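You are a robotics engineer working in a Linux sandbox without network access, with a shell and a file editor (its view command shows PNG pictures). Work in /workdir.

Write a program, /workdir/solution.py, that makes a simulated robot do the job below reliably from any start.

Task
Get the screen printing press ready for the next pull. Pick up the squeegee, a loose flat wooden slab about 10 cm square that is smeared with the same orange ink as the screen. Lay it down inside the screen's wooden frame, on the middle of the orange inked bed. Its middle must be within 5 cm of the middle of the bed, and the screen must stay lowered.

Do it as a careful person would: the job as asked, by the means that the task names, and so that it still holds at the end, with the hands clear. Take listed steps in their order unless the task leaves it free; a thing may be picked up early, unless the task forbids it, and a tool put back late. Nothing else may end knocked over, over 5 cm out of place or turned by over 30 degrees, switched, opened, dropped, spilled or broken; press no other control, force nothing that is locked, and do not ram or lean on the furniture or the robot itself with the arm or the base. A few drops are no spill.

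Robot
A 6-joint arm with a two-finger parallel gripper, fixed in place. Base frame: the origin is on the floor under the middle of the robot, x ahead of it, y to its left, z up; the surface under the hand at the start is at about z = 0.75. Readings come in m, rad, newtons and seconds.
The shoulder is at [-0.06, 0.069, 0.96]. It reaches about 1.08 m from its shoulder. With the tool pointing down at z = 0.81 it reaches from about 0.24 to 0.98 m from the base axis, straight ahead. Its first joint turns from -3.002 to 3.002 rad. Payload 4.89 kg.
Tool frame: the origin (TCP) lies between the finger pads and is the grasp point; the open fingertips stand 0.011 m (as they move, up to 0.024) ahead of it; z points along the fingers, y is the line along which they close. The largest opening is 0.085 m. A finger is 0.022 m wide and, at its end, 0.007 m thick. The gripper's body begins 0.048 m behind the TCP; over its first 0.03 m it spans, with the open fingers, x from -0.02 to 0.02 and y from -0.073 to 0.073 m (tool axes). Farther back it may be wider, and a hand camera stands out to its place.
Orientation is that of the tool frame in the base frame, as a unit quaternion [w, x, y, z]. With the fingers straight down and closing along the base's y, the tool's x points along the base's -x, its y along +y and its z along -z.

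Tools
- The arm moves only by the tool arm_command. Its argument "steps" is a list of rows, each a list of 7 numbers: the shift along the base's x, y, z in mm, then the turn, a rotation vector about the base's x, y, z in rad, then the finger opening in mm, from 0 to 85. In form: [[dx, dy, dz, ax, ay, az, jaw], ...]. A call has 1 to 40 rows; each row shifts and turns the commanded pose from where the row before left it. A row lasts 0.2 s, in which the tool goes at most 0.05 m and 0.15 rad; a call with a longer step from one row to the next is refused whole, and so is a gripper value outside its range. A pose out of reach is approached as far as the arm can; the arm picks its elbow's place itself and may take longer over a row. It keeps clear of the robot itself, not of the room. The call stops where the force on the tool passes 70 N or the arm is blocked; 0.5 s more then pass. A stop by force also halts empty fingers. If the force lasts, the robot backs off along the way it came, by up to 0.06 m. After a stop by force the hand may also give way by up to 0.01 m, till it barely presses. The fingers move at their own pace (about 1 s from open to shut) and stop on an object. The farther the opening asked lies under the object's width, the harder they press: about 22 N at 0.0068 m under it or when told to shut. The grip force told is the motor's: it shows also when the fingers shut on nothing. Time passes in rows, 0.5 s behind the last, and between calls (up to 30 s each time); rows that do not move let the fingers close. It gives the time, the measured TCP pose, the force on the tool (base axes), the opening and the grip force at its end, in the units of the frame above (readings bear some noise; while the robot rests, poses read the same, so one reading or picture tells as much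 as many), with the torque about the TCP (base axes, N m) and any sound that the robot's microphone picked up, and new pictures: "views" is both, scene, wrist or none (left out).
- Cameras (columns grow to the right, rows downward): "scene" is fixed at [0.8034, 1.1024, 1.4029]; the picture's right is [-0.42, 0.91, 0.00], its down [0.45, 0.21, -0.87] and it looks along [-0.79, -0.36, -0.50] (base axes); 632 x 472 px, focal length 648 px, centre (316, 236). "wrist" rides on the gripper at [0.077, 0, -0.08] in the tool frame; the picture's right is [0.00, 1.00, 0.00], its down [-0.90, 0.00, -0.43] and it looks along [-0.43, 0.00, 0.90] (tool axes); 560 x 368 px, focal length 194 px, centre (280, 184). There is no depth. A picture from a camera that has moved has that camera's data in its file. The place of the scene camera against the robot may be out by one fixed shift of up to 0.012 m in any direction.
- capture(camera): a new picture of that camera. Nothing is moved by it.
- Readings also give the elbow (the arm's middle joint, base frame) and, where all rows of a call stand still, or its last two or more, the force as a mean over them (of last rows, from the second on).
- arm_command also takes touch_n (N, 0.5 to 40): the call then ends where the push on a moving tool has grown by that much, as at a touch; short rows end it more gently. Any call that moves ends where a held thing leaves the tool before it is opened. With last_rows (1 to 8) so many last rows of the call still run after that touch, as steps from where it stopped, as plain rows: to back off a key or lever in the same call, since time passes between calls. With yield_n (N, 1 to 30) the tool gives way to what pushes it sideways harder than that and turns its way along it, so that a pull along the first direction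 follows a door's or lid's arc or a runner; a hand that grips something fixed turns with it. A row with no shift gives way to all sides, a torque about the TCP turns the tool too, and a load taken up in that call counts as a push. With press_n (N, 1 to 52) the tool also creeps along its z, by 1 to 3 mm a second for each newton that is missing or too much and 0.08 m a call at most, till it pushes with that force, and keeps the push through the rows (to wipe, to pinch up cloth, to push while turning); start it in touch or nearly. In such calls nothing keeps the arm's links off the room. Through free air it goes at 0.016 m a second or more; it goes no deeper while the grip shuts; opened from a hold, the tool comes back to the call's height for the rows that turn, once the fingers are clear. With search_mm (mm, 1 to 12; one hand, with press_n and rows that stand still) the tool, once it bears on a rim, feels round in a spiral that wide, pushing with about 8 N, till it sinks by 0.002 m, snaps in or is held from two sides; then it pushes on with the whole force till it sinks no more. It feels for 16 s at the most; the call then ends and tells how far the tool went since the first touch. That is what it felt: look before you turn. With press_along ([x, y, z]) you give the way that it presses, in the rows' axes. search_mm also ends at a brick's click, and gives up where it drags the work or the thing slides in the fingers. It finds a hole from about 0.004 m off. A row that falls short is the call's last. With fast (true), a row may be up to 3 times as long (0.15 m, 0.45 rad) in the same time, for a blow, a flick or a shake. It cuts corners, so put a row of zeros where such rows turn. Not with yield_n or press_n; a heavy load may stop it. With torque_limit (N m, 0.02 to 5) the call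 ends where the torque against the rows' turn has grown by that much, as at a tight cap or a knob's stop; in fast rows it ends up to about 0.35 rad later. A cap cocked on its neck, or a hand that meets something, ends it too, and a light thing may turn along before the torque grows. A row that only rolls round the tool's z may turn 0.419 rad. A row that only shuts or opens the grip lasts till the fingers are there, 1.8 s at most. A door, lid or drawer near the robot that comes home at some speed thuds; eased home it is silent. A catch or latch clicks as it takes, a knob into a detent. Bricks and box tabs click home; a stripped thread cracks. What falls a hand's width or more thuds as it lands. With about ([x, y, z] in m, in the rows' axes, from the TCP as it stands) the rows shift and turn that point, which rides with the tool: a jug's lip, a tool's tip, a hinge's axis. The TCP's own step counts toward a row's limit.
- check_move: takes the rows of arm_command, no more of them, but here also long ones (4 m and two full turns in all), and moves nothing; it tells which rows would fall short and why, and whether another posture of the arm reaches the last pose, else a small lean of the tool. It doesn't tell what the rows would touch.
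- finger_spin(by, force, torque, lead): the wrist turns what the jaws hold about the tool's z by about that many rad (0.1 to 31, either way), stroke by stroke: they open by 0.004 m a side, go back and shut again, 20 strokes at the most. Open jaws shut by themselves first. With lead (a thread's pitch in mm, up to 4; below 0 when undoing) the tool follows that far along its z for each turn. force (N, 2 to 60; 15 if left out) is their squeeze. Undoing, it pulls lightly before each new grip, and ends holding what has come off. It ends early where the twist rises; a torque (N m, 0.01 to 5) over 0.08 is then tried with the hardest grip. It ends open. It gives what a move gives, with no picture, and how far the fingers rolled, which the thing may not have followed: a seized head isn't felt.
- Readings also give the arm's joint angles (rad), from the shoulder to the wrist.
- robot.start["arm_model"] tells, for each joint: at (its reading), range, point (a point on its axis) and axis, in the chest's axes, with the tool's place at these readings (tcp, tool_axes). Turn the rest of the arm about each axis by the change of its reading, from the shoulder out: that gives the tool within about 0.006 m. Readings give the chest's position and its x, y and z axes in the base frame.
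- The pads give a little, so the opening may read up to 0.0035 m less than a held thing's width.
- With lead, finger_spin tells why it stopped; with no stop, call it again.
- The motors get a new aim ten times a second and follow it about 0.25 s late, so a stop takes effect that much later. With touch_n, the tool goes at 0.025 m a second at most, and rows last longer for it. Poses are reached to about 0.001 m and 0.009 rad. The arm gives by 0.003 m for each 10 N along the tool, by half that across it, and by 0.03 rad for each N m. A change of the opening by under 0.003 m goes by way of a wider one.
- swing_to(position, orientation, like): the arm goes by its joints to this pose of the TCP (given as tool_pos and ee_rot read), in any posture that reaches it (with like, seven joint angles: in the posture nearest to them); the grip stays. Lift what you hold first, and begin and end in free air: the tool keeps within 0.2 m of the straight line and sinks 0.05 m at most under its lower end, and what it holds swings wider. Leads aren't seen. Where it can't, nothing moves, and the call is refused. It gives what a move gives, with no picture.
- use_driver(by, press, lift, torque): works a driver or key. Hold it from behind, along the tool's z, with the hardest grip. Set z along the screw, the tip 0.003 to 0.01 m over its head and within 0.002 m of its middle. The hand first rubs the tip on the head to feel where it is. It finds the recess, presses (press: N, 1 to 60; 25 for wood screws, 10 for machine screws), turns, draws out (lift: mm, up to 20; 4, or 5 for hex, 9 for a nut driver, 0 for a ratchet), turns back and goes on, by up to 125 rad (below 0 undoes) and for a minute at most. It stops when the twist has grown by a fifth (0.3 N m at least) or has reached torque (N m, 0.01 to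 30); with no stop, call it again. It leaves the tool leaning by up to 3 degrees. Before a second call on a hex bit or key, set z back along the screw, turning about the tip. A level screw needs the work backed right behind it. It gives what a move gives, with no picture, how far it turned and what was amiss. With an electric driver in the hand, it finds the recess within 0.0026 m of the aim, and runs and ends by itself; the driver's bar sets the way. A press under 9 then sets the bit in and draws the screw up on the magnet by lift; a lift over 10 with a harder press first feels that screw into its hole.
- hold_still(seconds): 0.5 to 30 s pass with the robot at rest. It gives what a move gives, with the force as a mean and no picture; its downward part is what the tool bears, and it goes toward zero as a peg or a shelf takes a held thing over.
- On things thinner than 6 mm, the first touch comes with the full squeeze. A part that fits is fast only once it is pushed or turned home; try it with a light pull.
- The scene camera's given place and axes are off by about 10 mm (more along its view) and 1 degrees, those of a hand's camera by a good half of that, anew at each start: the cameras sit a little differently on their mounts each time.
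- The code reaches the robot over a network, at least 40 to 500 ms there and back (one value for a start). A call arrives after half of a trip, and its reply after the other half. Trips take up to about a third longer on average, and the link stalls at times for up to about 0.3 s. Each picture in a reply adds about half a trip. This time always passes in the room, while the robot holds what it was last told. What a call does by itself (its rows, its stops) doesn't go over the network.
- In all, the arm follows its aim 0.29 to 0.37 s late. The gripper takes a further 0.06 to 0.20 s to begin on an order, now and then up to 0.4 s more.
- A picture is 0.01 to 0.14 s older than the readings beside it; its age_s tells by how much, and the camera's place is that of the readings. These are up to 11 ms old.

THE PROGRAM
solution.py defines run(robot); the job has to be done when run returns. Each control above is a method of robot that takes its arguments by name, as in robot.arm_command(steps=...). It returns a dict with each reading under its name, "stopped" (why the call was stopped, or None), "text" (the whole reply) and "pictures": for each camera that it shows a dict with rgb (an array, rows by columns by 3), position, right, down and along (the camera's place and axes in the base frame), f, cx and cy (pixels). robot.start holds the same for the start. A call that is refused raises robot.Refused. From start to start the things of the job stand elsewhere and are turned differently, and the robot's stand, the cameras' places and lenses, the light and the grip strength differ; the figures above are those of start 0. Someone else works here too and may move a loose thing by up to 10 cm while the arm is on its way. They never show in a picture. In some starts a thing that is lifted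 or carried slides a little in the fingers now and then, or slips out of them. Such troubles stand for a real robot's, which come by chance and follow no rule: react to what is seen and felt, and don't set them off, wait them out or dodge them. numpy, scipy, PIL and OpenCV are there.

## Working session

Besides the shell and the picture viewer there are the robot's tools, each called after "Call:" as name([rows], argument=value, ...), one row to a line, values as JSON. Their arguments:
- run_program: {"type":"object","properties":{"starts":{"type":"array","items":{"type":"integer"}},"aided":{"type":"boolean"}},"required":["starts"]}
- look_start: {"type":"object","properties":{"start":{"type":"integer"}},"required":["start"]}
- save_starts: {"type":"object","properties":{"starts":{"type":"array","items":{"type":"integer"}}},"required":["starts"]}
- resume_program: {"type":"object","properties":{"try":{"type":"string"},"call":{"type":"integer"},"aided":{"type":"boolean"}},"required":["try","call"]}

Start 0 reads:
time: 0.0
tool_pos: [0.1889, 0.4945, 1.1658]
ee_rot: [0.0, 0.0, 1.0, 0.0]
force: [0.6, -0.6, 0.0]
ft_torque: [-0.03, 0.02, -0.02]
finger_gap: 0.0851
grasp_force: 0.1
joint angles: [1.051, 0.003, 0.0, 1.508, 1.513, 1.571, 1.051]
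elbow: [0.0552, 0.0061, 1.3848]
chest position: [0.0002, -0.0001, 0.9598]
chest axes: [[1.0, 0.0, 0.0], [0.0, 1.0, 0.0], [0.0, 0.0, 1.0]]
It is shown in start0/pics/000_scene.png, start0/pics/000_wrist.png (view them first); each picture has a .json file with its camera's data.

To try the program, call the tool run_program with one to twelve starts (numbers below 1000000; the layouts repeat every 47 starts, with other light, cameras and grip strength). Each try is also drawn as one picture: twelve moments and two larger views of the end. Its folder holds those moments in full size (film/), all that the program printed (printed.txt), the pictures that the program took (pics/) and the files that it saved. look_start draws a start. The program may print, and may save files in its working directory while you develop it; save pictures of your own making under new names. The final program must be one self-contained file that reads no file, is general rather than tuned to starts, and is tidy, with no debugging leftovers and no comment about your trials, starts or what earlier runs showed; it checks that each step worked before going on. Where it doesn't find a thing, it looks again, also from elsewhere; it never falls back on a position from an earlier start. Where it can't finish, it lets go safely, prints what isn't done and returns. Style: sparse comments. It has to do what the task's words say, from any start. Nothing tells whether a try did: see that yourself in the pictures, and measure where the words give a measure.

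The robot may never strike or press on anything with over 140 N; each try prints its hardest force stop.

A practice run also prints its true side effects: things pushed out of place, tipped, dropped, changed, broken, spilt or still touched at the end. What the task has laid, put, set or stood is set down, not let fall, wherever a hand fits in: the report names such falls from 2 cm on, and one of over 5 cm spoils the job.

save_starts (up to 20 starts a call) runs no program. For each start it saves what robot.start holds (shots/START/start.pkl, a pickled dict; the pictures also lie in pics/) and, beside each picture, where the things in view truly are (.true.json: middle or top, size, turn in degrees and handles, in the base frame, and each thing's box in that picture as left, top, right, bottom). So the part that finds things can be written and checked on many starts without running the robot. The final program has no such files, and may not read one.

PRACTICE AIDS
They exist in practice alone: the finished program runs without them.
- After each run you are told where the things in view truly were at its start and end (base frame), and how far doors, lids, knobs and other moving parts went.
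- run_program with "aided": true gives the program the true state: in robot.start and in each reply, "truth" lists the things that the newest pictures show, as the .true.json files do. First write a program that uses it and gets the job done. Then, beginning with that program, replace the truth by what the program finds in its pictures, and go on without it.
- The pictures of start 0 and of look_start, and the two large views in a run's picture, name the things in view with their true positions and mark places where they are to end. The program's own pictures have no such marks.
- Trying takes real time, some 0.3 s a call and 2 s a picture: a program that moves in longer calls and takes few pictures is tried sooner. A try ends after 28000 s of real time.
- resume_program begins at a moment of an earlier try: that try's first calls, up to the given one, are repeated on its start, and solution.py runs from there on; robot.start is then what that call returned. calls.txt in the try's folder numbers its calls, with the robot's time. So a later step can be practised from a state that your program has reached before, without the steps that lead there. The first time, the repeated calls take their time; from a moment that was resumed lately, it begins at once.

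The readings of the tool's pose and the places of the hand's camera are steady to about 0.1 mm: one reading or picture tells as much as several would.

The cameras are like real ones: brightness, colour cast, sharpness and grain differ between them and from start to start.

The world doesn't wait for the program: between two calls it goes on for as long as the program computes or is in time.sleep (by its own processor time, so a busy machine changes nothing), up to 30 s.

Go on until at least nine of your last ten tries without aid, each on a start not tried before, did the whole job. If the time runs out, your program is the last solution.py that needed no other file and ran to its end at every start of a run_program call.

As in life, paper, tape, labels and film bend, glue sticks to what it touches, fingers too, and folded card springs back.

```bash
cd /workdir; ls -laR . | head -50; cat start0/pics/*.json
```

```text
.:
total 16
drwxr-xr-x  4 agent agent 4096 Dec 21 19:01 .
drwxr-xr-x 22 root  root  4096 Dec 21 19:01 ..
drwxr-xr-x  2 agent agent 4096 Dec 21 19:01 pics
drwxr-xr-x  3 agent agent 4096 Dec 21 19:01 start0

./pics:
total 8
drwxr-xr-x 2 agent agent 4096 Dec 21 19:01 .
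drwxr-xr-x 4 agent agent 4096 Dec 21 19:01 ..

./start0:
total 12
drwxr-xr-x 3 agent agent 4096 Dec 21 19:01 .
drwxr-xr-x 4 agent agent 4096 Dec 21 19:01 ..
drwxr-xr-x 2 agent agent 4096 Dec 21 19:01 pics

./start0/pics:
total 652
drwxr-xr-x 2 agent agent   4096 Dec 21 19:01 .
drwxr-xr-x 3 agent agent   4096 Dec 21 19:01 ..
-rw-r--r-- 1 agent agent    198 Jan  1  1970 000_scene.json
-rw-r--r-- 1 agent agent 385844 Jan  1  1970 000_scene.png
-rw-r--r-- 1 agent agent    197 Jan  1  1970 000_wrist.json
-rw-r--r-- 1 agent agent 261733 Jan  1  1970 000_wrist.png
{"position": [0.8034, 1.1024, 1.4029], "right": [-0.4196, 0.9077, 0.0], "down": [0.4532, 0.2095, -0.8664], "along": [-0.7865, -0.3636, -0.4993], "f": 648.4, "cx": 316.0, "cy": 236.0, "age_s": 0.113}{"position": [0.1122, 0.4945, 1.2455], "right": [-0.0005, 1.0, -0.0003], "down": [0.9029, 0.0006, 0.4298], "along": [0.4298, -0.0001, -0.9029], "f": 194.5, "cx": 280.0, "cy": 184.0, "age_s": 0.107}
```

View /workdir/start0/pics/000_scene.png

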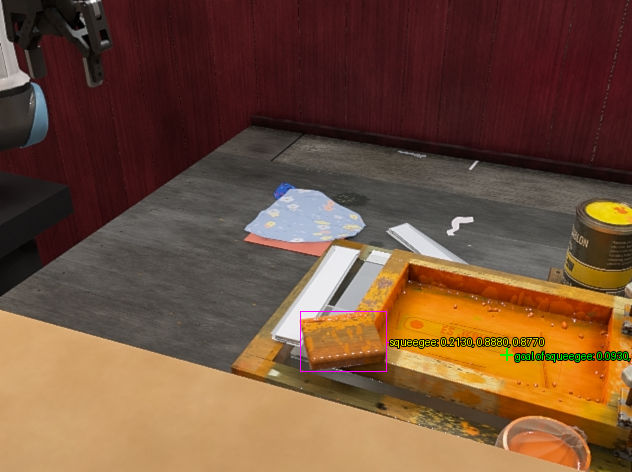

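View /workdir/start0/pics/000_wrist.png

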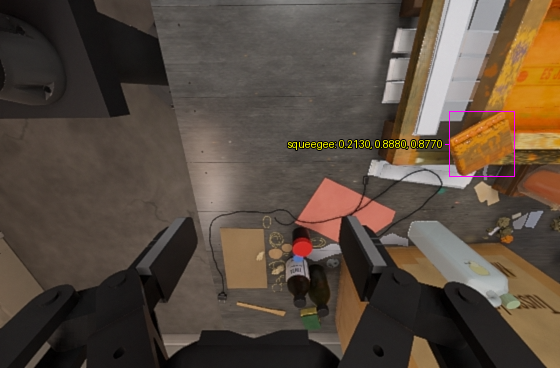

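Call:
save_starts(starts=[0,1,2,3,4,5,6,7,8,9,10,11,12,13,14,15,16,17,18,19])

```text
shots/0: start.pkl, pics/000_scene.true.json, pics/000_wrist.true.json
shots/1: start.pkl, pics/000_scene.true.json, pics/000_wrist.true.json
shots/2: start.pkl, pics/000_scene.true.json, pics/000_wrist.true.json
shots/3: start.pkl, pics/000_scene.true.json, pics/000_wrist.true.json
shots/4: start.pkl, pics/000_scene.true.json, pics/000_wrist.true.json
shots/5: start.pkl, pics/000_scene.true.json, pics/000_wrist.true.json
shots/6: start.pkl, pics/000_scene.true.json, pics/000_wrist.true.json
shots/7: start.pkl, pics/000_scene.true.json, pics/000_wrist.true.json
shots/8: start.pkl, pics/000_scene.true.json, pics/000_wrist.true.json
shots/9: start.pkl, pics/000_scene.true.json, pics/000_wrist.true.json
shots/10: start.pkl, pics/000_scene.true.json, pics/000_wrist.true.json
shots/11: start.pkl, pics/000_scene.true.json, pics/000_wrist.true.json
shots/12: start.pkl, pics/000_scene.true.json, pics/000_wrist.true.json
shots/13: start.pkl, pics/000_scene.true.json, pics/000_wrist.true.json
shots/14: start.pkl, pics/000_scene.true.json, pics/000_wrist.true.json
shots/15: start.pkl, pics/000_scene.true.json, pics/000_wrist.true.json
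shots/16: start.pkl, pics/000_scene.true.json, pics/000_wrist.true.json
shots/17: start.pkl, pics/000_scene.true.json, pics/000_wrist.true.json
shots/18: start.pkl, pics/000_scene.true.json, pics/000_wrist.true.json
shots/19: start.pkl, pics/000_scene.true.json, pics/000_wrist.true.json
```

Call:
look_start(start=1)

```text
time: 0.0
tool_pos: [0.3112, 0.3423, 1.1699]
ee_rot: [0.0, 0.0, 1.0, 0.0]
force: [0.7, 0.1, -0.1]
ft_torque: [-0.01, 0.02, -0.03]
finger_gap: 0.0854
grasp_force: 0.1
joint angles: [0.616, -0.208, 0.0, 1.686, 1.478, 1.571, 0.616]
elbow: [-0.0131, -0.0462, 1.3744]
chest position: [0.0, 0.0, 0.9597]
chest axes: [[1.0, 0.0, 0.0], [0.0, 1.0, 0.0], [0.0, 0.0, 1.0]]
pictures: runs/002_start1/pics/000_scene.png, runs/002_start1/pics/000_wrist.png
```

```bash
cd /workdir; ls shots/0 shots/0/pics; cat shots/0/pics/*.true.json; echo; python3 -c "
import pickle
s=pickle.load(open('shots/0/start.pkl','rb'))
for k,v in s.items():
    if k=='pictures':
        for c,p in v.items(): print(c,{a:(b if a!='rgb' else b.shape) for a,b in p.items()})
    else: print(k,v)
"; nproc; free -g; python3 -c "import cv2,scipy,numpy;print(cv2.__version__,scipy.__version__,numpy.__version__)"; pip list 2>/dev/null
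```

```text
shots/0:
pics
start.pkl

shots/0/pics:
000_scene.json
000_scene.png
000_scene.true.json
000_wrist.json
000_wrist.png
000_wrist.true.json
{"time_s": 0.0, "things": [{"name": "squeegee", "centre": [0.213, 0.888, 0.877], "size": [0.094, 0.091, 0.018], "yaw": 124.0, "tilt": 0, "foot_top_z": [0.868, 0.886], "box": [300, 311, 386, 371]}, {"name": "inked screen bed", "top": [0.093, 1.056, 0.834], "size": [0.18, 0.27], "yaw": 0.0}]}{"time_s": 0.0, "things": [{"name": "squeegee", "centre": [0.213, 0.888, 0.877], "size": [0.094, 0.091, 0.018], "yaw": 124.0, "tilt": 0, "foot_top_z": [0.868, 0.886], "box": [449, 111, 514, 176]}, {"name": "inked screen bed", "top": [0.093, 1.056, 0.834], "size": [0.18, 0.27], "yaw": 0.0}]}
stopped None
text time: 0.0
tool_pos: [0.1889, 0.4945, 1.1658]
ee_rot: [0.0, 0.0, 1.0, 0.0]
force: [0.6, -0.6, 0.0]
ft_torque: [-0.03, 0.02, -0.02]
finger_gap: 0.0851
grasp_force: 0.1
joint angles: [1.051, 0.003, 0.0, 1.508, 1.513, 1.571, 1.051]
elbow: [0.0552, 0.0061, 1.3848]
chest position: [0.0002, -0.0001, 0.9598]
chest axes: [[1.0, 0.0, 0.0], [0.0, 1.0, 0.0], [0.0, 0.0, 1.0]]
time 0.0
tool_pos [0.1889, 0.4945, 1.1658]
ee_rot [0.0, 0.0, 1.0, 0.0]
force [0.6, -0.6, 0.0]
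ft_torque [-0.03, 0.02, -0.02]
finger_gap 0.0851
grasp_force 0.1
joint angles [1.051, 0.003, 0.0, 1.508, 1.513, 1.571, 1.051]
elbow [0.0552, 0.0061, 1.3848]
chest position [0.0002, -0.0001, 0.9598]
chest axes [[1.0, 0.0, 0.0], [0.0, 1.0, 0.0], [0.0, 0.0, 1.0]]
scene {'position': array([0.8034, 1.1024, 1.4029]), 'right': array([-0.4196,  0.9077,  0.    ]), 'down': array([ 0.4532,  0.2095, -0.8664]), 'along': array([-0.7865, -0.3636, -0.4993]), 'f': 648.4, 'cx': 316.0, 'cy': 236.0, 'age_s': 0.113, 'rgb': (472, 632, 3)}
wrist {'position': array([0.1122, 0.4945, 1.2455]), 'right': array([-5.e-04,  1.e+00, -3.e-04]), 'down': array([9.029e-01, 6.000e-04, 4.298e-01]), 'along': array([ 4.298e-01, -1.000e-04, -9.029e-01]), 'f': 194.5, 'cx': 280.0, 'cy': 184.0, 'age_s': 0.107, 'rgb': (368, 560, 3)}
arm_model {'at': [1.05016, 0.00419, 0.0, 1.50831, 1.5125, 1.5708, 1.05016], 'range': [[-2.96706, 2.96706], [-1.65806, 1.95477], [0.0, 0.0], [0.03491, 2.86234], [-1.15192, 4.76475], [-2.96706, 2.96706], [-3.05433, 3.05433]], 'point': [[0.06, 0.0, 0.0], [-0.0597, 0.0686, 0.0], [-0.0597, 0.0686, 0.0], [0.0548, 0.005, 0.425], [0.2495, 0.3445, 0.4478], [0.1393, 0.4077, 0.4478], [0.189, 0.4944, 0.3478]], 'axis': [[0.0, 0.0, 1.0], [-0.8675, 0.4974, 0.0], [0.0, 0.0, 0.0], [-0.8675, 0.4974, 0.0], [0.8675, -0.4974, 0.0], [-0.4974, -0.8675, 0.0], [0.0, 0.0, -1.0]], 'slides': [False, False, False, False, False, False, False], 'tcp': [0.189, 0.4944, 0.2058], 'tool_axes': [[-1.0, 0.0, 0.0], [0.0, 1.0, 0.0], [0.0, 0.0, -1.0]]}
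2
               total        used        free      shared  buff/cache   available
Mem:               3           0           3           0           0           3
Swap:              0           0           0
4.12.0 1.16.1 2.3.5
```

Call:
save_starts(starts=[20,21,22,23,24,25,26,27,28,29])

```text
shots/20: start.pkl, pics/000_scene.true.json, pics/000_wrist.true.json
shots/21: start.pkl, pics/000_scene.true.json, pics/000_wrist.true.json
shots/22: start.pkl, pics/000_scene.true.json, pics/000_wrist.true.json
shots/23: start.pkl, pics/000_scene.true.json, pics/000_wrist.true.json
shots/24: start.pkl, pics/000_scene.true.json, pics/000_wrist.true.json
shots/25: start.pkl, pics/000_scene.true.json, pics/000_wrist.true.json
shots/26: start.pkl, pics/000_scene.true.json, pics/000_wrist.true.json
shots/27: start.pkl, pics/000_scene.true.json, pics/000_wrist.true.json
shots/28: start.pkl, pics/000_scene.true.json, pics/000_wrist.true.json
shots/29: start.pkl, pics/000_scene.true.json, pics/000_wrist.true.json
```

```bash
cd /workdir; cat > tab.py <<'E'
import pickle,json,glob,os,numpy as np
for i in sorted(int(d) for d in os.listdir('shots')):
    s=pickle.load(open(f'shots/{i}/start.pkl','rb'))
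    T={}
    for c in('scene','wrist'):
        for t in json.load(open(f'shots/{i}/pics/000_{c}.true.json'))['things']: T.setdefault(t['name'],t).setdefault('in',[]).append(c[0])
    sq=T.get('squeegee',{});b=T.get('inked screen bed',{})
    print(i,s['tool_pos'],'sq',sq.get('centre'),sq.get('size'),sq.get('yaw'),sq.get('tilt'),sq.get('in'),'bed',b.get('top'),b.get('size'),b.get('yaw'),b.get('in'),[k for k in T if k not in('squeegee','inked screen bed')], s['pictures']['scene']['position'],s['pictures']['wrist']['f'])
E
python3 tab.py
cat > mont.py <<'E'
import sys,cv2,numpy as np
def mont(files,out,cols,scale=1.0):
    ims=[cv2.imread(f) for f in files]
    h=max(i.shape[0] for i in ims);w=max(i.shape[1] for i in ims)
    rows=(len(ims)+cols-1)//cols
    M=np.zeros((rows*h,cols*w,3),np.uint8)
    for k,(f,i) in enumerate(zip(files,ims)):
        cv2.putText(i,f[-40:],(3,12),0,0.45,(255,255,255),1)
        M[k//cols*h:k//cols*h+i.shape[0],k%cols*w:k%cols*w+i.shape[1]]=i
    cv2.imwrite(out,cv2.resize(M,None,fx=scale,fy=scale,interpolation=cv2.INTER_AREA if scale<1 else cv2.INTER_CUBIC))
if __name__=='__main__': mont(sys.argv[4:],sys.argv[1],int(sys.argv[2]),float(sys.argv[3]))
E
mkdir -p tmp; python3 mont.py tmp/s.png 4 0.75 shots/{0..11}/pics/000_scene.png; python3 mont.py tmp/w.png 4 0.85 shots/{0..11}/pics/000_wrist.png
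```

```text
0 [0.1889, 0.4945, 1.1658] sq [0.213, 0.888, 0.877] [0.094, 0.091, 0.018] 124.0 0 ['s', 'w'] bed [0.093, 1.056, 0.834] [0.18, 0.27] 0.0 ['s', 'w'] [] [0.8034 1.1024 1.4029] 194.5
1 [0.3112, 0.3423, 1.1699] sq [0.215, 0.862, 0.877] [0.094, 0.091, 0.018] -171.0 0 ['s', 'w'] bed [0.093, 1.006, 0.834] [0.18, 0.27] 0.0 ['s', 'w'] ['jar lid'] [-0.4562  0.292   1.4525] 194.5
2 [-0.2355, 0.4508, 1.1642] sq [0.322, 0.892, 0.877] [0.094, 0.091, 0.018] -135.0 0 ['s', 'w'] bed [0.193, 1.006, 0.834] [0.18, 0.27] 0.0 ['s', 'w'] ['cloth scrap', 'flowered cloth'] [0.1511 1.4718 1.6179] 194.5
3 [0.4128, 0.4826, 1.0947] sq [0.266, 0.76, 0.847] [0.094, 0.091, 0.018] 146.0 8 ['s', 'w'] bed [0.143, 1.006, 0.834] [0.18, 0.27] 0.0 ['s', 'w'] ['jar lid', 'bottle cap', 'pigment jar', 'cord offcut', 'power lead', 'rubber band', 'foam mat', 'lead connector', 'cardboard disc'] [0.892  0.7647 1.46  ] 194.5
4 [0.4251, 0.3607, 1.0561] sq [0.232, 0.979, 0.843] [0.094, 0.091, 0.018] -21.0 0 ['s', 'w'] bed [0.193, 1.056, 0.834] [0.18, 0.27] 0.0 ['s', 'w'] ['rubber band', 'jar lid', 'cord offcut', 'pigment jar', 'bottle cap', 'masking tape wad', 'power lead', 'cardboard disc', 'cardboard sheet'] [0.7205 1.2871 1.5267] 194.5
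5 [0.1255, 0.4528, 1.1495] sq [0.253, 0.858, 0.877] [0.094, 0.091, 0.018] -13.0 0 ['s', 'w'] bed [0.193, 1.006, 0.834] [0.18, 0.27] 0.0 ['s', 'w'] ['plastic sleeve', 'sleeve block'] [-0.06    1.2343  1.6437] 194.5
6 [0.449, 0.4015, 1.1128] sq [0.271, 0.777, 0.857] [0.094, 0.091, 0.018] 161.0 21 ['s', 'w'] bed [0.143, 1.006, 0.834] [0.18, 0.27] 0.0 ['s', 'w'] ['jar lid', 'bottle cap', 'rubber band', 'cord offcut', 'pigment jar', 'power lead', 'small bottle', 'ink bottle'] [0.7428 1.3202 1.4305] 194.5
7 [0.1558, 0.4468, 1.1181] sq [0.256, 0.846, 0.877] [0.094, 0.091, 0.018] 31.0 0 ['s', 'w'] bed [0.143, 1.006, 0.834] [0.18, 0.27] 0.0 ['s', 'w'] ['plastic sleeve', 'sleeve block'] [0.7191 1.1189 1.5305] 194.5
8 [0.3213, 0.343, 1.1027] sq [0.131, 0.975, 0.843] [0.094, 0.091, 0.018] -65.0 0 ['s', 'w'] bed [0.143, 1.056, 0.834] [0.18, 0.27] 0.0 ['s', 'w'] ['rubber band', 'jar lid', 'cord offcut'] [-0.4021  1.2712  1.4103] 194.5
9 [0.3564, 0.4737, 1.1178] sq [0.179, 0.9, 0.877] [0.094, 0.091, 0.018] -159.0 0 ['s', 'w'] bed [0.143, 1.056, 0.834] [0.18, 0.27] 0.0 ['s', 'w'] ['jar lid', 'cord offcut', 'pigment jar', 'bottle cap', 'power lead'] [-0.4828  1.371   1.7979] 194.5
10 [-0.1438, 0.4662, 1.1106] sq [0.241, 0.832, 0.877] [0.094, 0.091, 0.018] 43.0 0 ['s', 'w'] bed [0.143, 1.006, 0.834] [0.18, 0.27] 0.0 ['s', 'w'] ['foam offcut', 'flowered cloth', 'cloth scrap'] [0.4271 1.2074 1.6601] 194.5
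11 [0.2998, 0.3682, 1.0443] sq [0.343, 0.817, 0.771] [0.094, 0.091, 0.018] 164.0 11 ['s', 'w'] bed [0.093, 1.006, 0.834] [0.18, 0.27] 0.0 ['s', 'w'] ['rubber band', 'jar lid', 'cord offcut', 'pigment jar', 'power lead', 'bottle cap', 'cardboard disc', 'small bottle', 'masking tape wad'] [0.66   1.1031 1.5532] 194.5
12 [0.3674, 0.2954, 1.042] sq [0.115, 0.916, 0.86] [0.094, 0.091, 0.018] 120.0 21 ['s', 'w'] bed [0.093, 1.006, 0.834] [0.18, 0.27] 0.0 ['s', 'w'] ['rubber band', 'jar lid', 'cord offcut', 'pigment jar', 'bottle cap', 'masking tape wad', 'cardboard sheet', 'cardboard disc'] [0.0549 1.2986 1.6426] 194.5
13 [0.0336, 0.4538, 1.1099] sq [0.281, 0.845, 0.877] [0.094, 0.091, 0.018] 84.0 0 ['s', 'w'] bed [0.193, 1.006, 0.834] [0.18, 0.27] 0.0 ['s', 'w'] ['foam offcut', 'flowered cloth', 'plastic sleeve', 'sleeve block'] [0.4575 1.4024 1.49  ] 194.5
14 [0.4987, 0.3802, 1.0603] sq [0.373, 0.823, 0.772] [0.094, 0.091, 0.018] 174.0 1 ['s', 'w'] bed [0.143, 1.006, 0.834] [0.18, 0.27] 0.0 ['s', 'w'] ['jar lid', 'bottle cap', 'rubber band', 'cord offcut', 'pigment jar', 'masking tape wad', 'ink bottle', 'small bottle', 'cardboard disc'] [0.6114 1.4579 1.3655] 194.5
15 [-0.3118, 0.4716, 1.1238] sq [0.264, 0.914, 0.877] [0.094, 0.091, 0.018] 23.0 0 ['s', 'w'] bed [0.143, 1.056, 0.834] [0.18, 0.27] 0.0 ['s', 'w'] ['cloth scrap', 'flowered cloth', 'foam offcut'] [0.1449 1.4362 1.6834] 194.5
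16 [0.2992, 0.4544, 1.0472] sq [0.13, 0.971, 0.857] [0.094, 0.091, 0.018] -22.0 21 ['s', 'w'] bed [0.143, 1.056, 0.834] [0.18, 0.27] 0.0 ['s', 'w'] ['rubber band', 'jar lid', 'cord offcut', 'pigment jar', 'power lead', 'lead connector', 'foam mat', 'plastic sleeve', 'sleeve block', 'bottle cap'] [0.0458 1.3697 1.5877] 194.5
17 [0.2405, 0.4249, 1.0837] sq [0.223, 0.771, 0.846] [0.094, 0.091, 0.018] 170.0 8 ['s', 'w'] bed [0.093, 1.006, 0.834] [0.18, 0.27] 0.0 ['s', 'w'] ['jar lid', 'rubber band', 'cord offcut', 'pigment jar', 'power lead', 'lead connector', 'plastic sleeve', 'sleeve block'] [0.4834 1.3453 1.4765] 194.5
18 [-0.2166, 0.4219, 1.1334] sq [0.246, 0.946, 0.877] [0.094, 0.091, 0.018] -176.0 0 ['s', 'w'] bed [0.143, 1.056, 0.834] [0.18, 0.27] 0.0 ['s', 'w'] ['cloth scrap', 'flowered cloth', 'foam offcut'] [0.0929 1.4319 1.6557] 194.5
19 [0.1453, 0.4925, 1.0701] sq [0.174, 0.974, 0.843] [0.094, 0.091, 0.018] -67.0 0 ['s', 'w'] bed [0.143, 1.056, 0.834] [0.18, 0.27] 0.0 ['s', 'w'] ['plastic sleeve', 'sleeve block'] [0.4618 1.3962 1.4989] 194.5
20 [0.2326, 0.3918, 1.1156] sq [0.184, 0.909, 0.843] [0.094, 0.091, 0.018] -179.0 0 ['s', 'w'] bed [0.143, 1.006, 0.834] [0.18, 0.27] 0.0 ['s', 'w'] [] [-0.3638  1.2869  1.4114] 194.5
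21 [0.4453, -0.1435, 1.0716] sq [0.853, -0.083, 0.877] [0.094, 0.091, 0.018] 25.0 0 ['s', 'w'] bed [1.006, -0.043, 0.834] [0.18, 0.27] -90.0 ['s', 'w'] ['plastic sleeve', 'sleeve block', 'lead connector', 'jar lid', 'cord offcut', 'rubber band', 'power lead', 'pigment jar'] [1.2461 0.3925 1.5322] 194.5
22 [-0.2519, 0.4333, 1.0834] sq [0.253, 0.879, 0.877] [0.094, 0.091, 0.018] -77.0 0 ['s', 'w'] bed [0.143, 1.006, 0.834] [0.18, 0.27] 0.0 ['s', 'w'] ['cloth scrap', 'flowered cloth', 'foam offcut'] [0.5949 1.1344 1.5859] 194.5
23 [-0.3035, 0.4481, 1.0694] sq [0.113, 0.966, 0.86] [0.094, 0.091, 0.018] 38.0 18 ['s', 'w'] bed [0.093, 1.056, 0.834] [0.18, 0.27] 0.0 ['s', 'w'] ['cloth scrap', 'flowered cloth', 'foam offcut'] [0.0917 1.3523 1.6832] 194.5
24 [0.2826, 0.4327, 1.0828] sq [0.232, 0.769, 0.844] [0.094, 0.091, 0.018] -170.0 8 ['s', 'w'] bed [0.093, 1.006, 0.834] [0.18, 0.27] 0.0 ['s', 'w'] ['jar lid', 'rubber band', 'cord offcut', 'pigment jar', 'power lead', 'lead connector', 'bottle cap', 'foam mat', 'plastic sleeve', 'cardboard disc'] [0.5878 1.1026 1.598 ] 194.5
25 [0.201, 0.4415, 1.1179] sq [0.152, 0.943, 0.843] [0.094, 0.091, 0.018] -39.0 0 ['s', 'w'] bed [0.143, 1.006, 0.834] [0.18, 0.27] 0.0 ['s', 'w'] ['plastic sleeve', 'sleeve block'] [0.5506 1.2136 1.5595] 194.5
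26 [-0.0671, 0.5565, 1.1232] sq [0.252, 0.905, 0.877] [0.094, 0.091, 0.018] -32.0 0 ['s', 'w'] bed [0.143, 1.006, 0.834] [0.18, 0.27] 0.0 ['s', 'w'] ['foam offcut', 'plastic sleeve', 'sleeve block', 'flowered cloth'] [0.3402 1.4227 1.5076] 194.5
27 [0.0124, 0.6349, 1.0535] sq [0.286, 0.789, 0.856] [0.094, 0.091, 0.018] 52.0 23 ['s', 'w'] bed [0.143, 1.006, 0.834] [0.18, 0.27] 0.0 ['s', 'w'] ['plastic sleeve', 'sleeve block', 'foam offcut', 'flowered cloth'] [0.161  1.2837 1.6052] 194.5
28 [0.0972, 0.578, 1.123] sq [0.202, 0.978, 0.843] [0.094, 0.091, 0.018] 56.0 0 ['s', 'w'] bed [0.193, 1.056, 0.834] [0.18, 0.27] 0.0 ['s', 'w'] ['plastic sleeve', 'sleeve block', 'foam offcut'] [0.4578 1.6504 1.7775] 194.5
29 [-0.1463, 0.5055, 1.1002] sq [0.276, 0.762, 0.845] [0.094, 0.091, 0.018] -136.0 8 ['s', 'w'] bed [0.143, 1.006, 0.834] [0.18, 0.27] 0.0 ['s', 'w'] ['foam offcut', 'flowered cloth', 'cloth scrap', 'plastic sleeve', 'sleeve block'] [0.6636 1.3467 1.8912] 194.5
```

View /workdir/tmp/s.png

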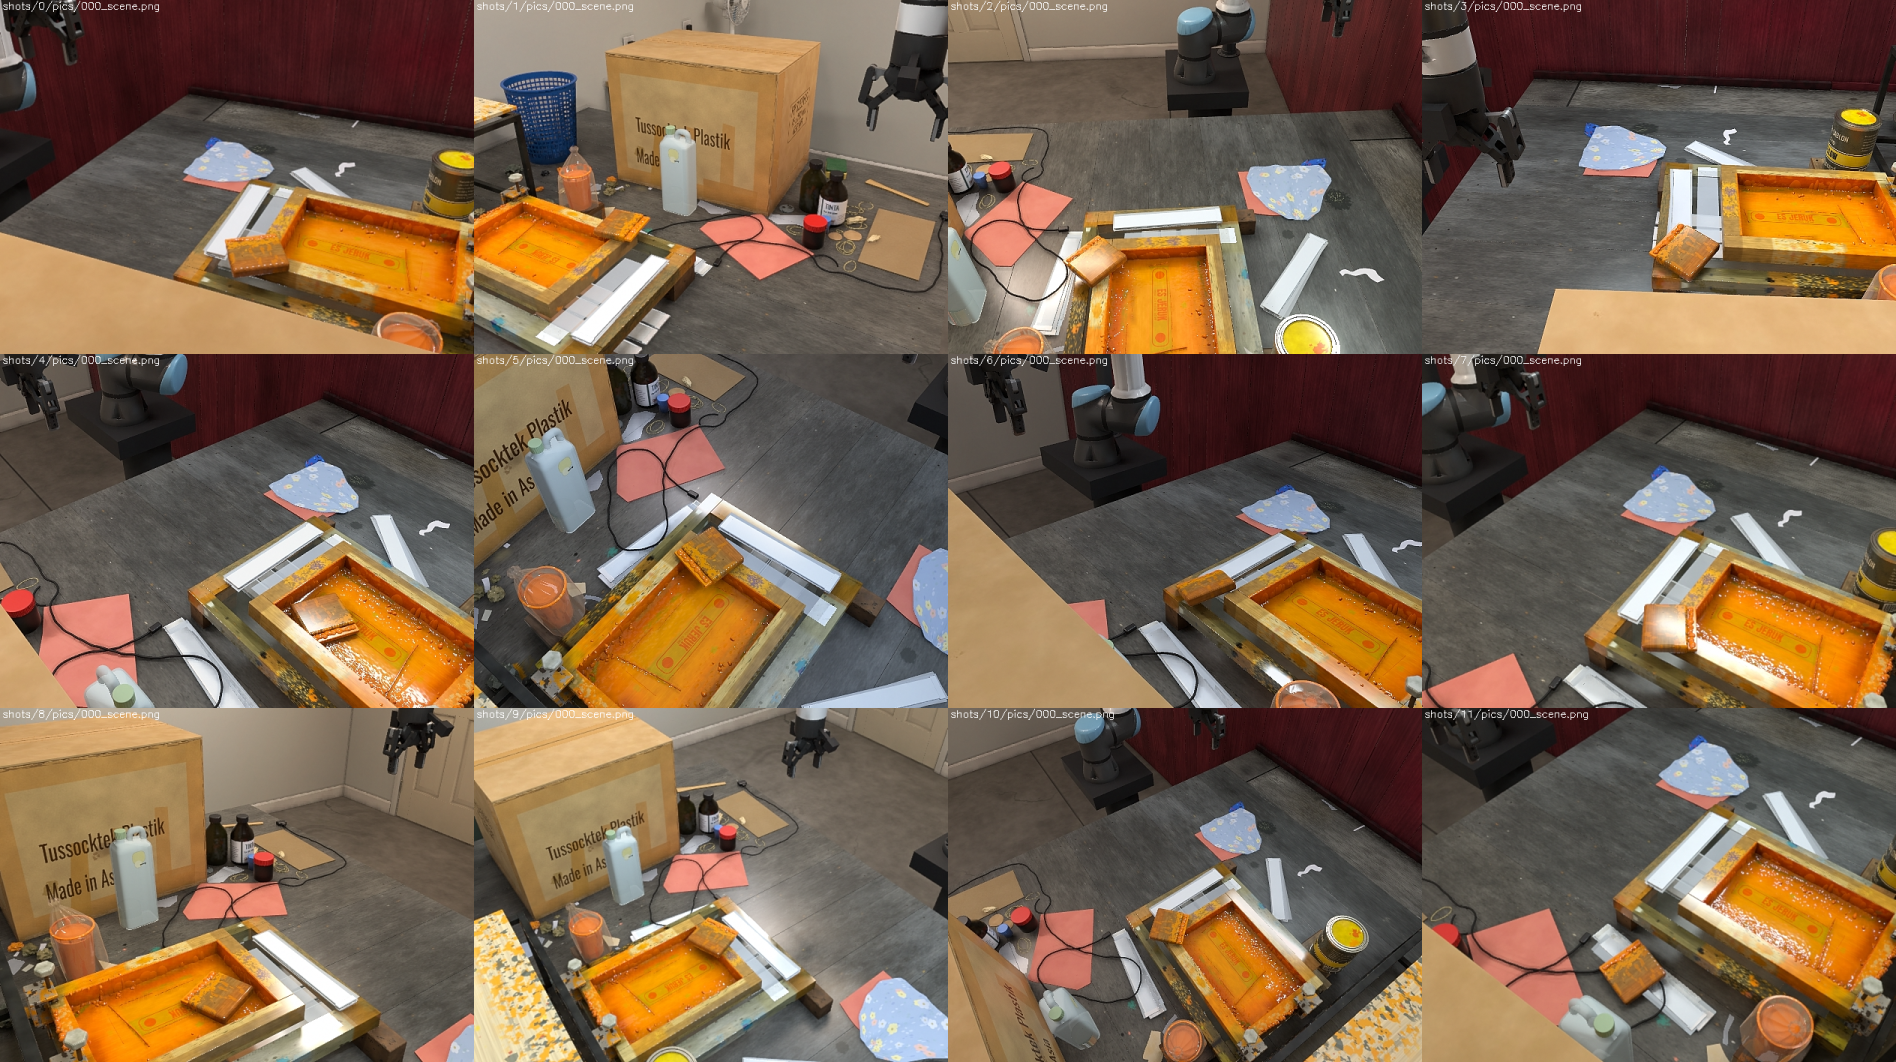

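View /workdir/tmp/w.png

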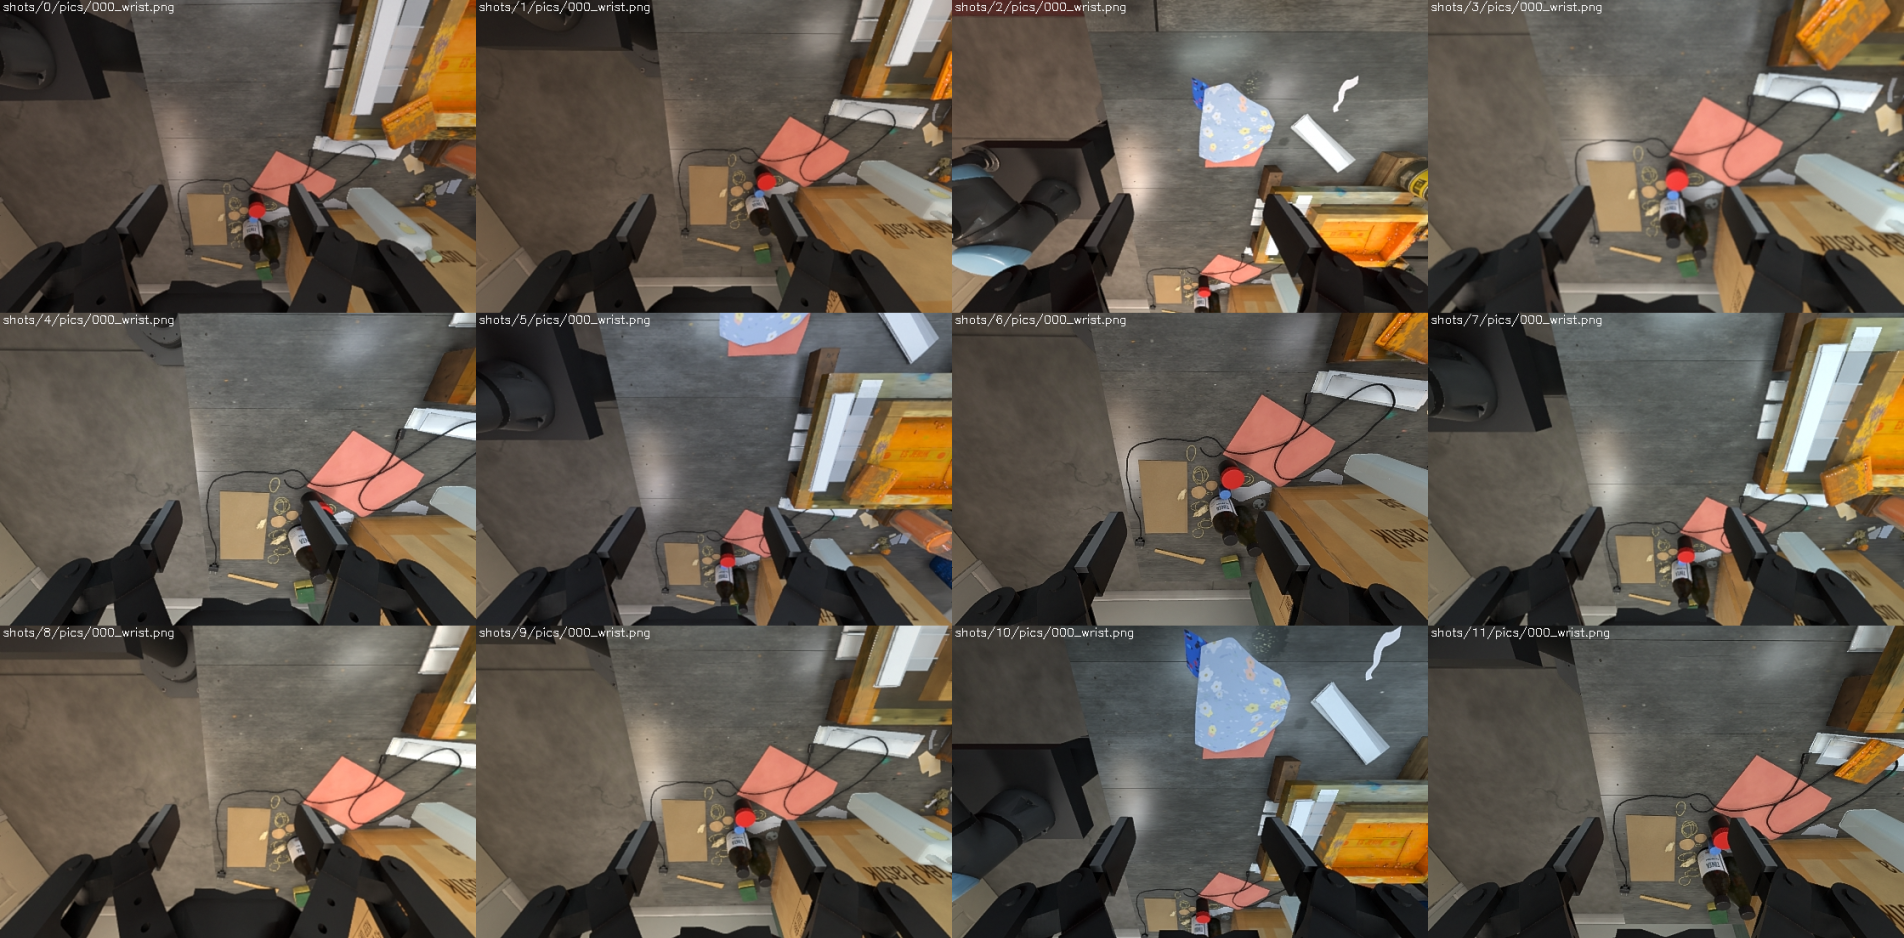

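```bash
cd /workdir; cat > crops.py <<'E'
import cv2,json,numpy as np,sys
ids=[int(a) for a in sys.argv[2:]]
tiles=[]
for i in ids:
    im=cv2.imread(f'shots/{i}/pics/000_scene.png')
    t=[t for t in json.load(open(f'shots/{i}/pics/000_scene.true.json'))['things'] if t['name']=='squeegee'][0]
    l,tp,r,b=t['box'];cx,cy=(l+r)/2,(tp+b)/2
    c=cv2.getRectSubPix(im,(150,120),(cx,cy));c=cv2.resize(c,None,fx=2.6,fy=2.6,interpolation=cv2.INTER_CUBIC)
    cv2.putText(c,f"{i} yaw {t['yaw']} tilt {t['tilt']}",(3,14),0,0.5,(255,255,255),1);tiles.append(c)
while len(tiles)%5: tiles.append(tiles[0]*0)
cv2.imwrite(sys.argv[1],np.vstack([np.hstack(tiles[k:k+5]) for k in range(0,len(tiles),5)]))
E
python3 crops.py tmp/c1.png {0..14}; python3 crops.py tmp/c2.png {15..29}
```

```text
(no output)
```

View /workdir/tmp/c1.png

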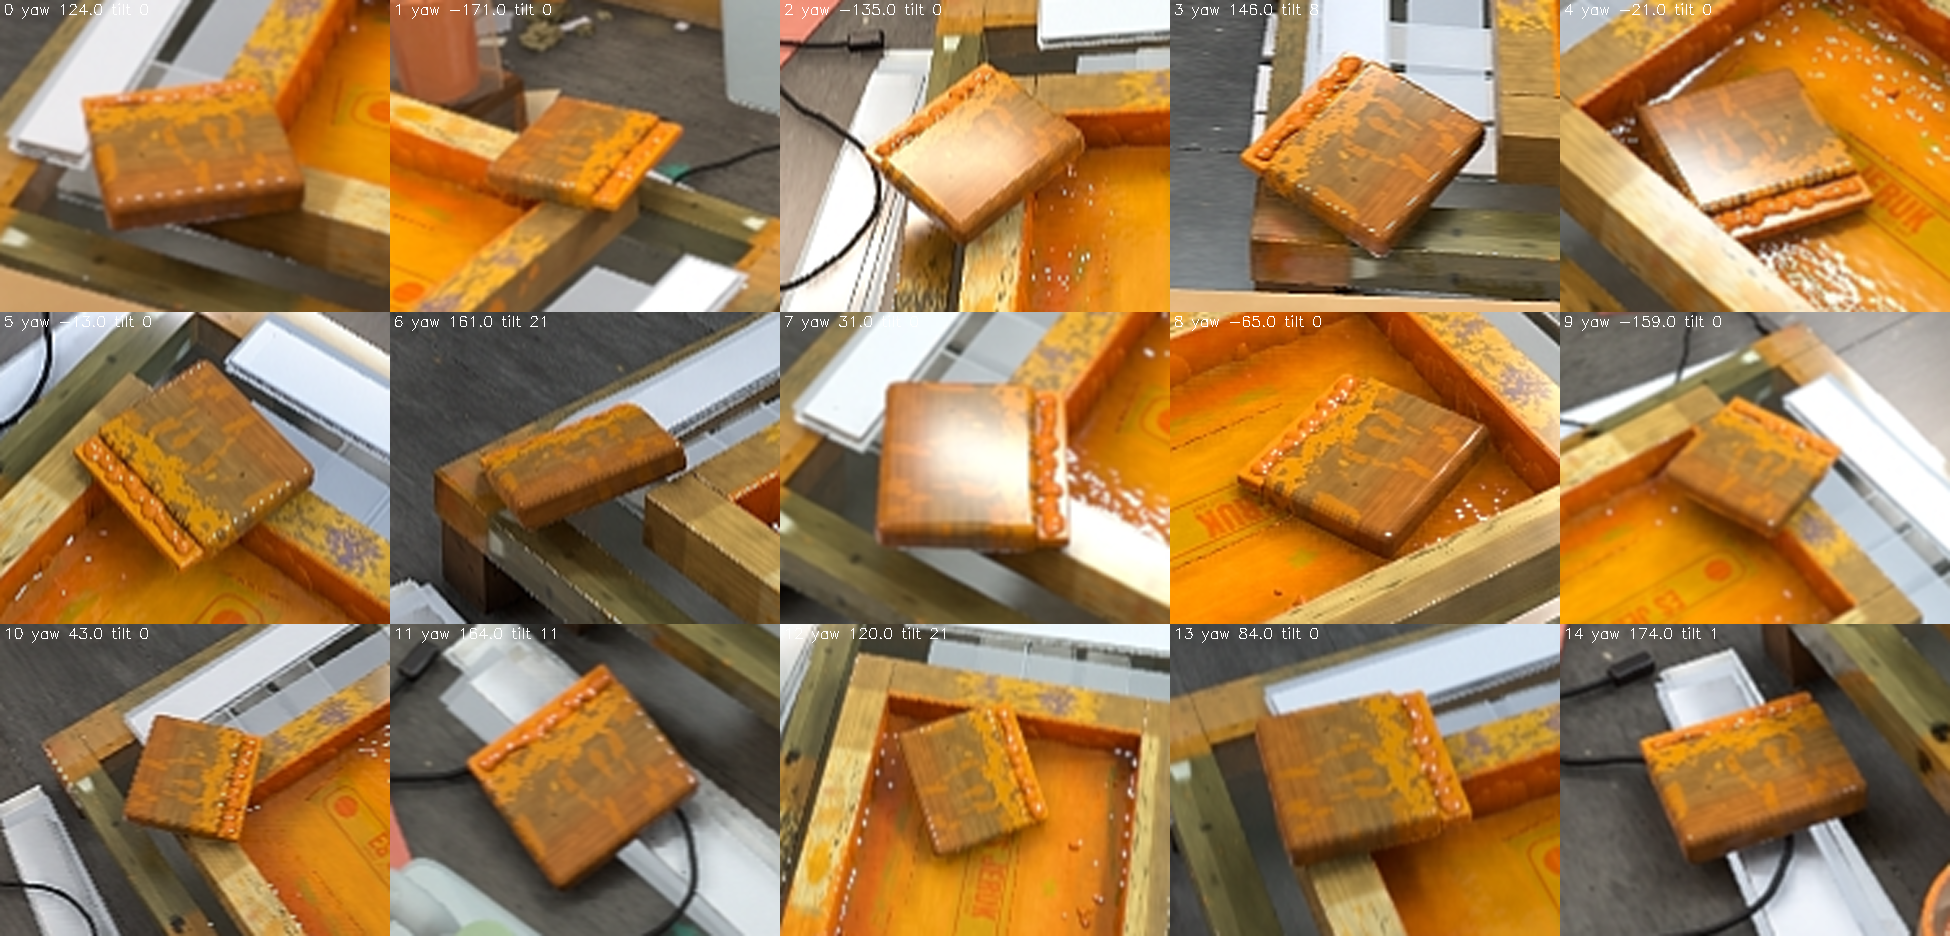

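View /workdir/tmp/c2.png

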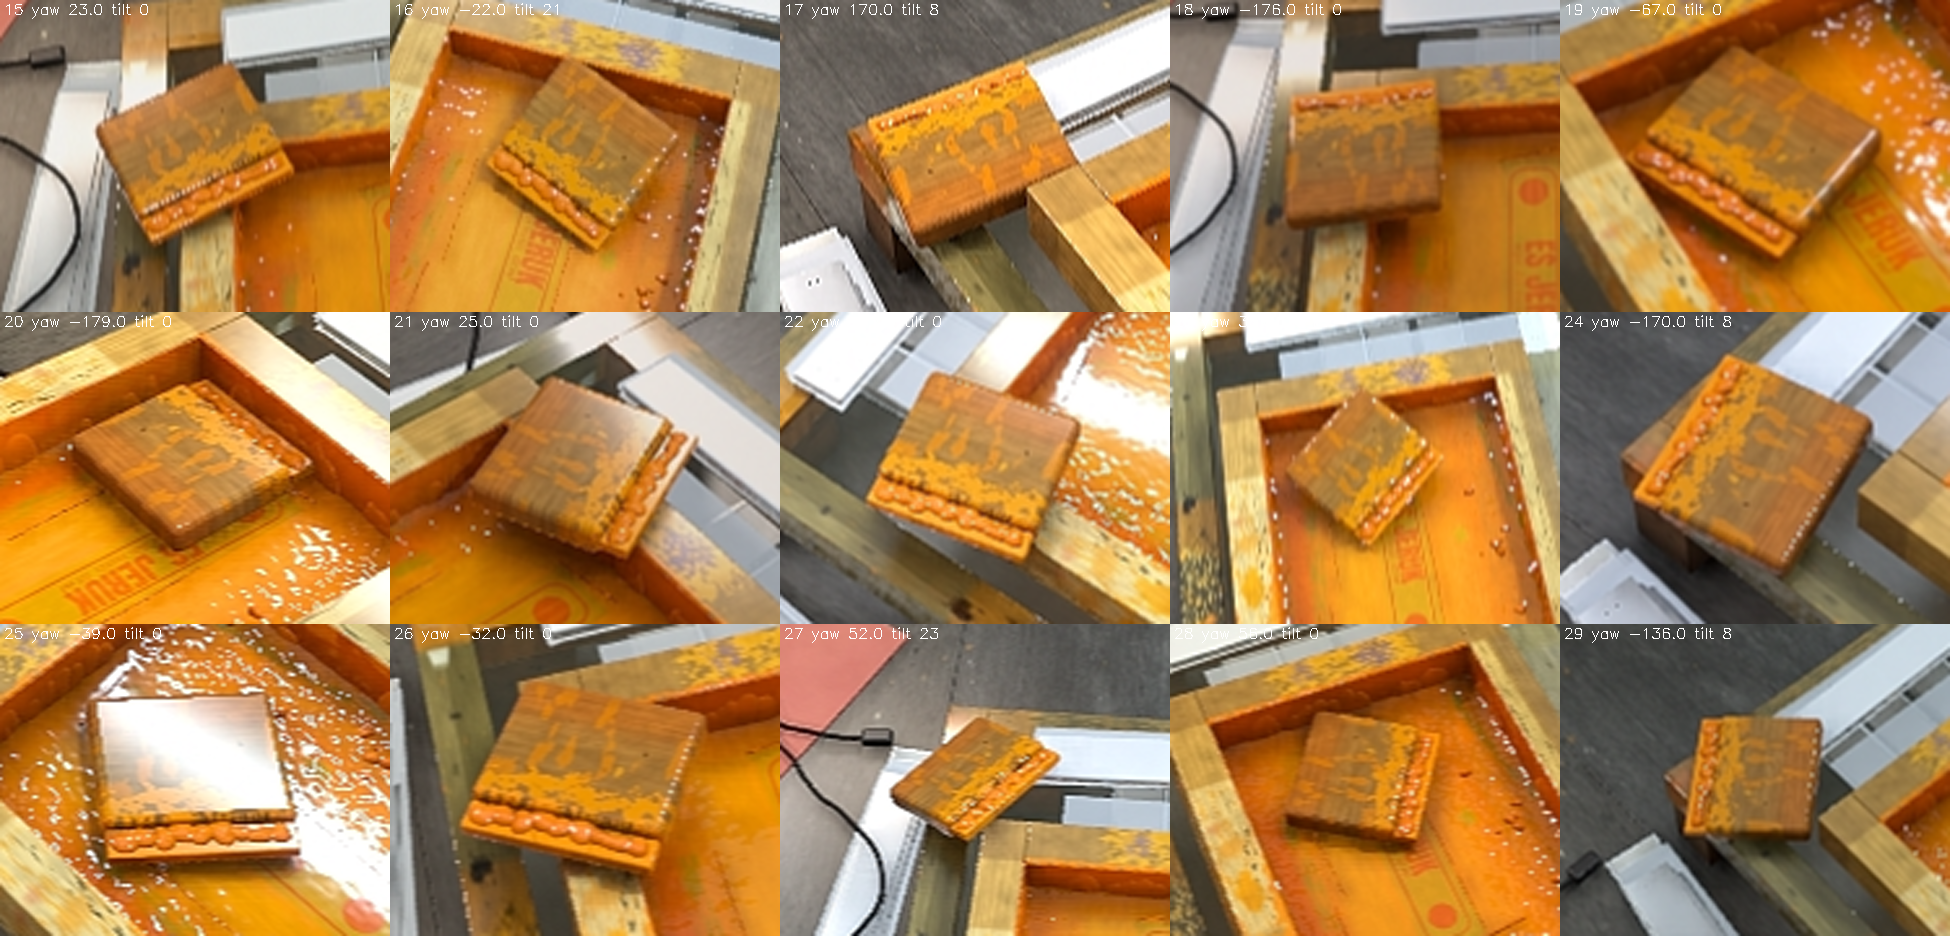

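```bash
cd /workdir; mkdir -p dev; cat > dev/base.py <<'E'
import numpy as np, cv2, pickle, time
from scipy.spatial.transform import Rotation as Rot
np.set_printoptions(precision=4,suppress=True,linewidth=200)
def unit(v): v=np.asarray(v,float); return v/np.linalg.norm(v)
def rv(v): return Rot.from_rotvec(v).as_matrix()
def q2R(q): return Rot.from_quat([q[1],q[2],q[3],q[0]]).as_matrix()
def R2q(R): q=Rot.from_matrix(R).as_quat(); return [float(q[3]),*map(float,q[:3])]
def frame(y,z):
    z=unit(z);y=np.asarray(y,float);y=unit(y-z*(y@z));return np.column_stack([np.cross(y,z),y,z])
class Bot:
    def __init__(s,robot):
        s.r=robot;s.last=robot.start;s.jaw=85.;s.log=[robot.start];s.truth={};s.note(robot.start);s.sync()
    def note(s,o):
        s.last=o
        for t in o.get('truth',[]) or []: s.truth[t['name']]=t
    def sync(s): s.p=np.array(s.last['tool_pos']);s.R=q2R(s.last['ee_rot'])
    def cmd(s,rows,**k):
        o=s.r.arm_command(steps=[[float(x) for x in r] for r in rows],**k);s.note(o)
        if o.get('pictures'): s.log.append(o)
        return o
    def move(s,p,R=None,jaw=None,step=0.04,turn=0.13,rest=1,**k):
        if R is None:R=s.R
        if jaw is not None:s.jaw=jaw
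        d=np.asarray(p)-s.p;w=Rot.from_matrix(R@s.R.T).as_rotvec()
        n=max(1,int(np.ceil(max(np.linalg.norm(d)/step,np.linalg.norm(w)/turn))))
        rows=[[*(d*1000/n),*(w/n),s.jaw]]*n+[[0]*6+[s.jaw]]*rest
        while rows:
            kk=dict(k)
            if len(rows)>40: kk.pop('views',None)
            o=s.cmd(rows[:40],**kk);rows=rows[40:]
            if o['stopped']:break
        if o['stopped']: s.sync()
        else: s.p=np.array(p,float);s.R=R
        print('move',np.array(p),'->',np.array(o['tool_pos']),'F',o['force'],'T',o['ft_torque'],'gap',o['finger_gap'],o['grasp_force'],'stop',o['stopped'])
        return o
    def save(s):
        pickle.dump(s.log,open('log.pkl','wb'))
E
cat > dev/e1.py <<'E'
def run(robot):
    b=Bot(robot);t=b.truth['squeegee'];c=np.array(t['centre']);a=np.radians(t['yaw'])
    ex=np.array([np.cos(a),np.sin(a),0]);ey=np.array([-np.sin(a),np.cos(a),0]);Z=np.array([0,0,1.])
    sg=1 if ey[1]>0 else -1
    R=frame(sg*ey,-Z)
    g=c-ey*0.008
    o=b.move(g+Z*0.15,R,views='wrist');print(o['text']);print(o.keys())
    b.move(g+Z*0.07,R,views='wrist')
    b.move(g+Z*0.04,R,views='both')
    o=b.move(g+Z*0.0,R,views='both',touch_n=3,step=0.003);print(o['text'],b.truth['squeegee'])
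    o=b.move(b.p+Z*0.003,views='both');print(b.truth['squeegee'])
    o=b.move(b.p,jaw=0,views='both');print(b.truth['squeegee'])
    o=b.move(b.p+Z*0.03,step=0.01,views='both');print(b.truth['squeegee'])
    o=b.move(b.p-Z*0.03,step=0.005,touch_n=3,views='both');print(b.truth['squeegee'])
    o=b.move(b.p,jaw=85,views='both');print(b.truth['squeegee'])
    b.move(g+Z*0.07,R,views='wrist')
    b.save()
E
cat dev/base.py dev/e1.py > solution.py
```

```text
(no output)
```

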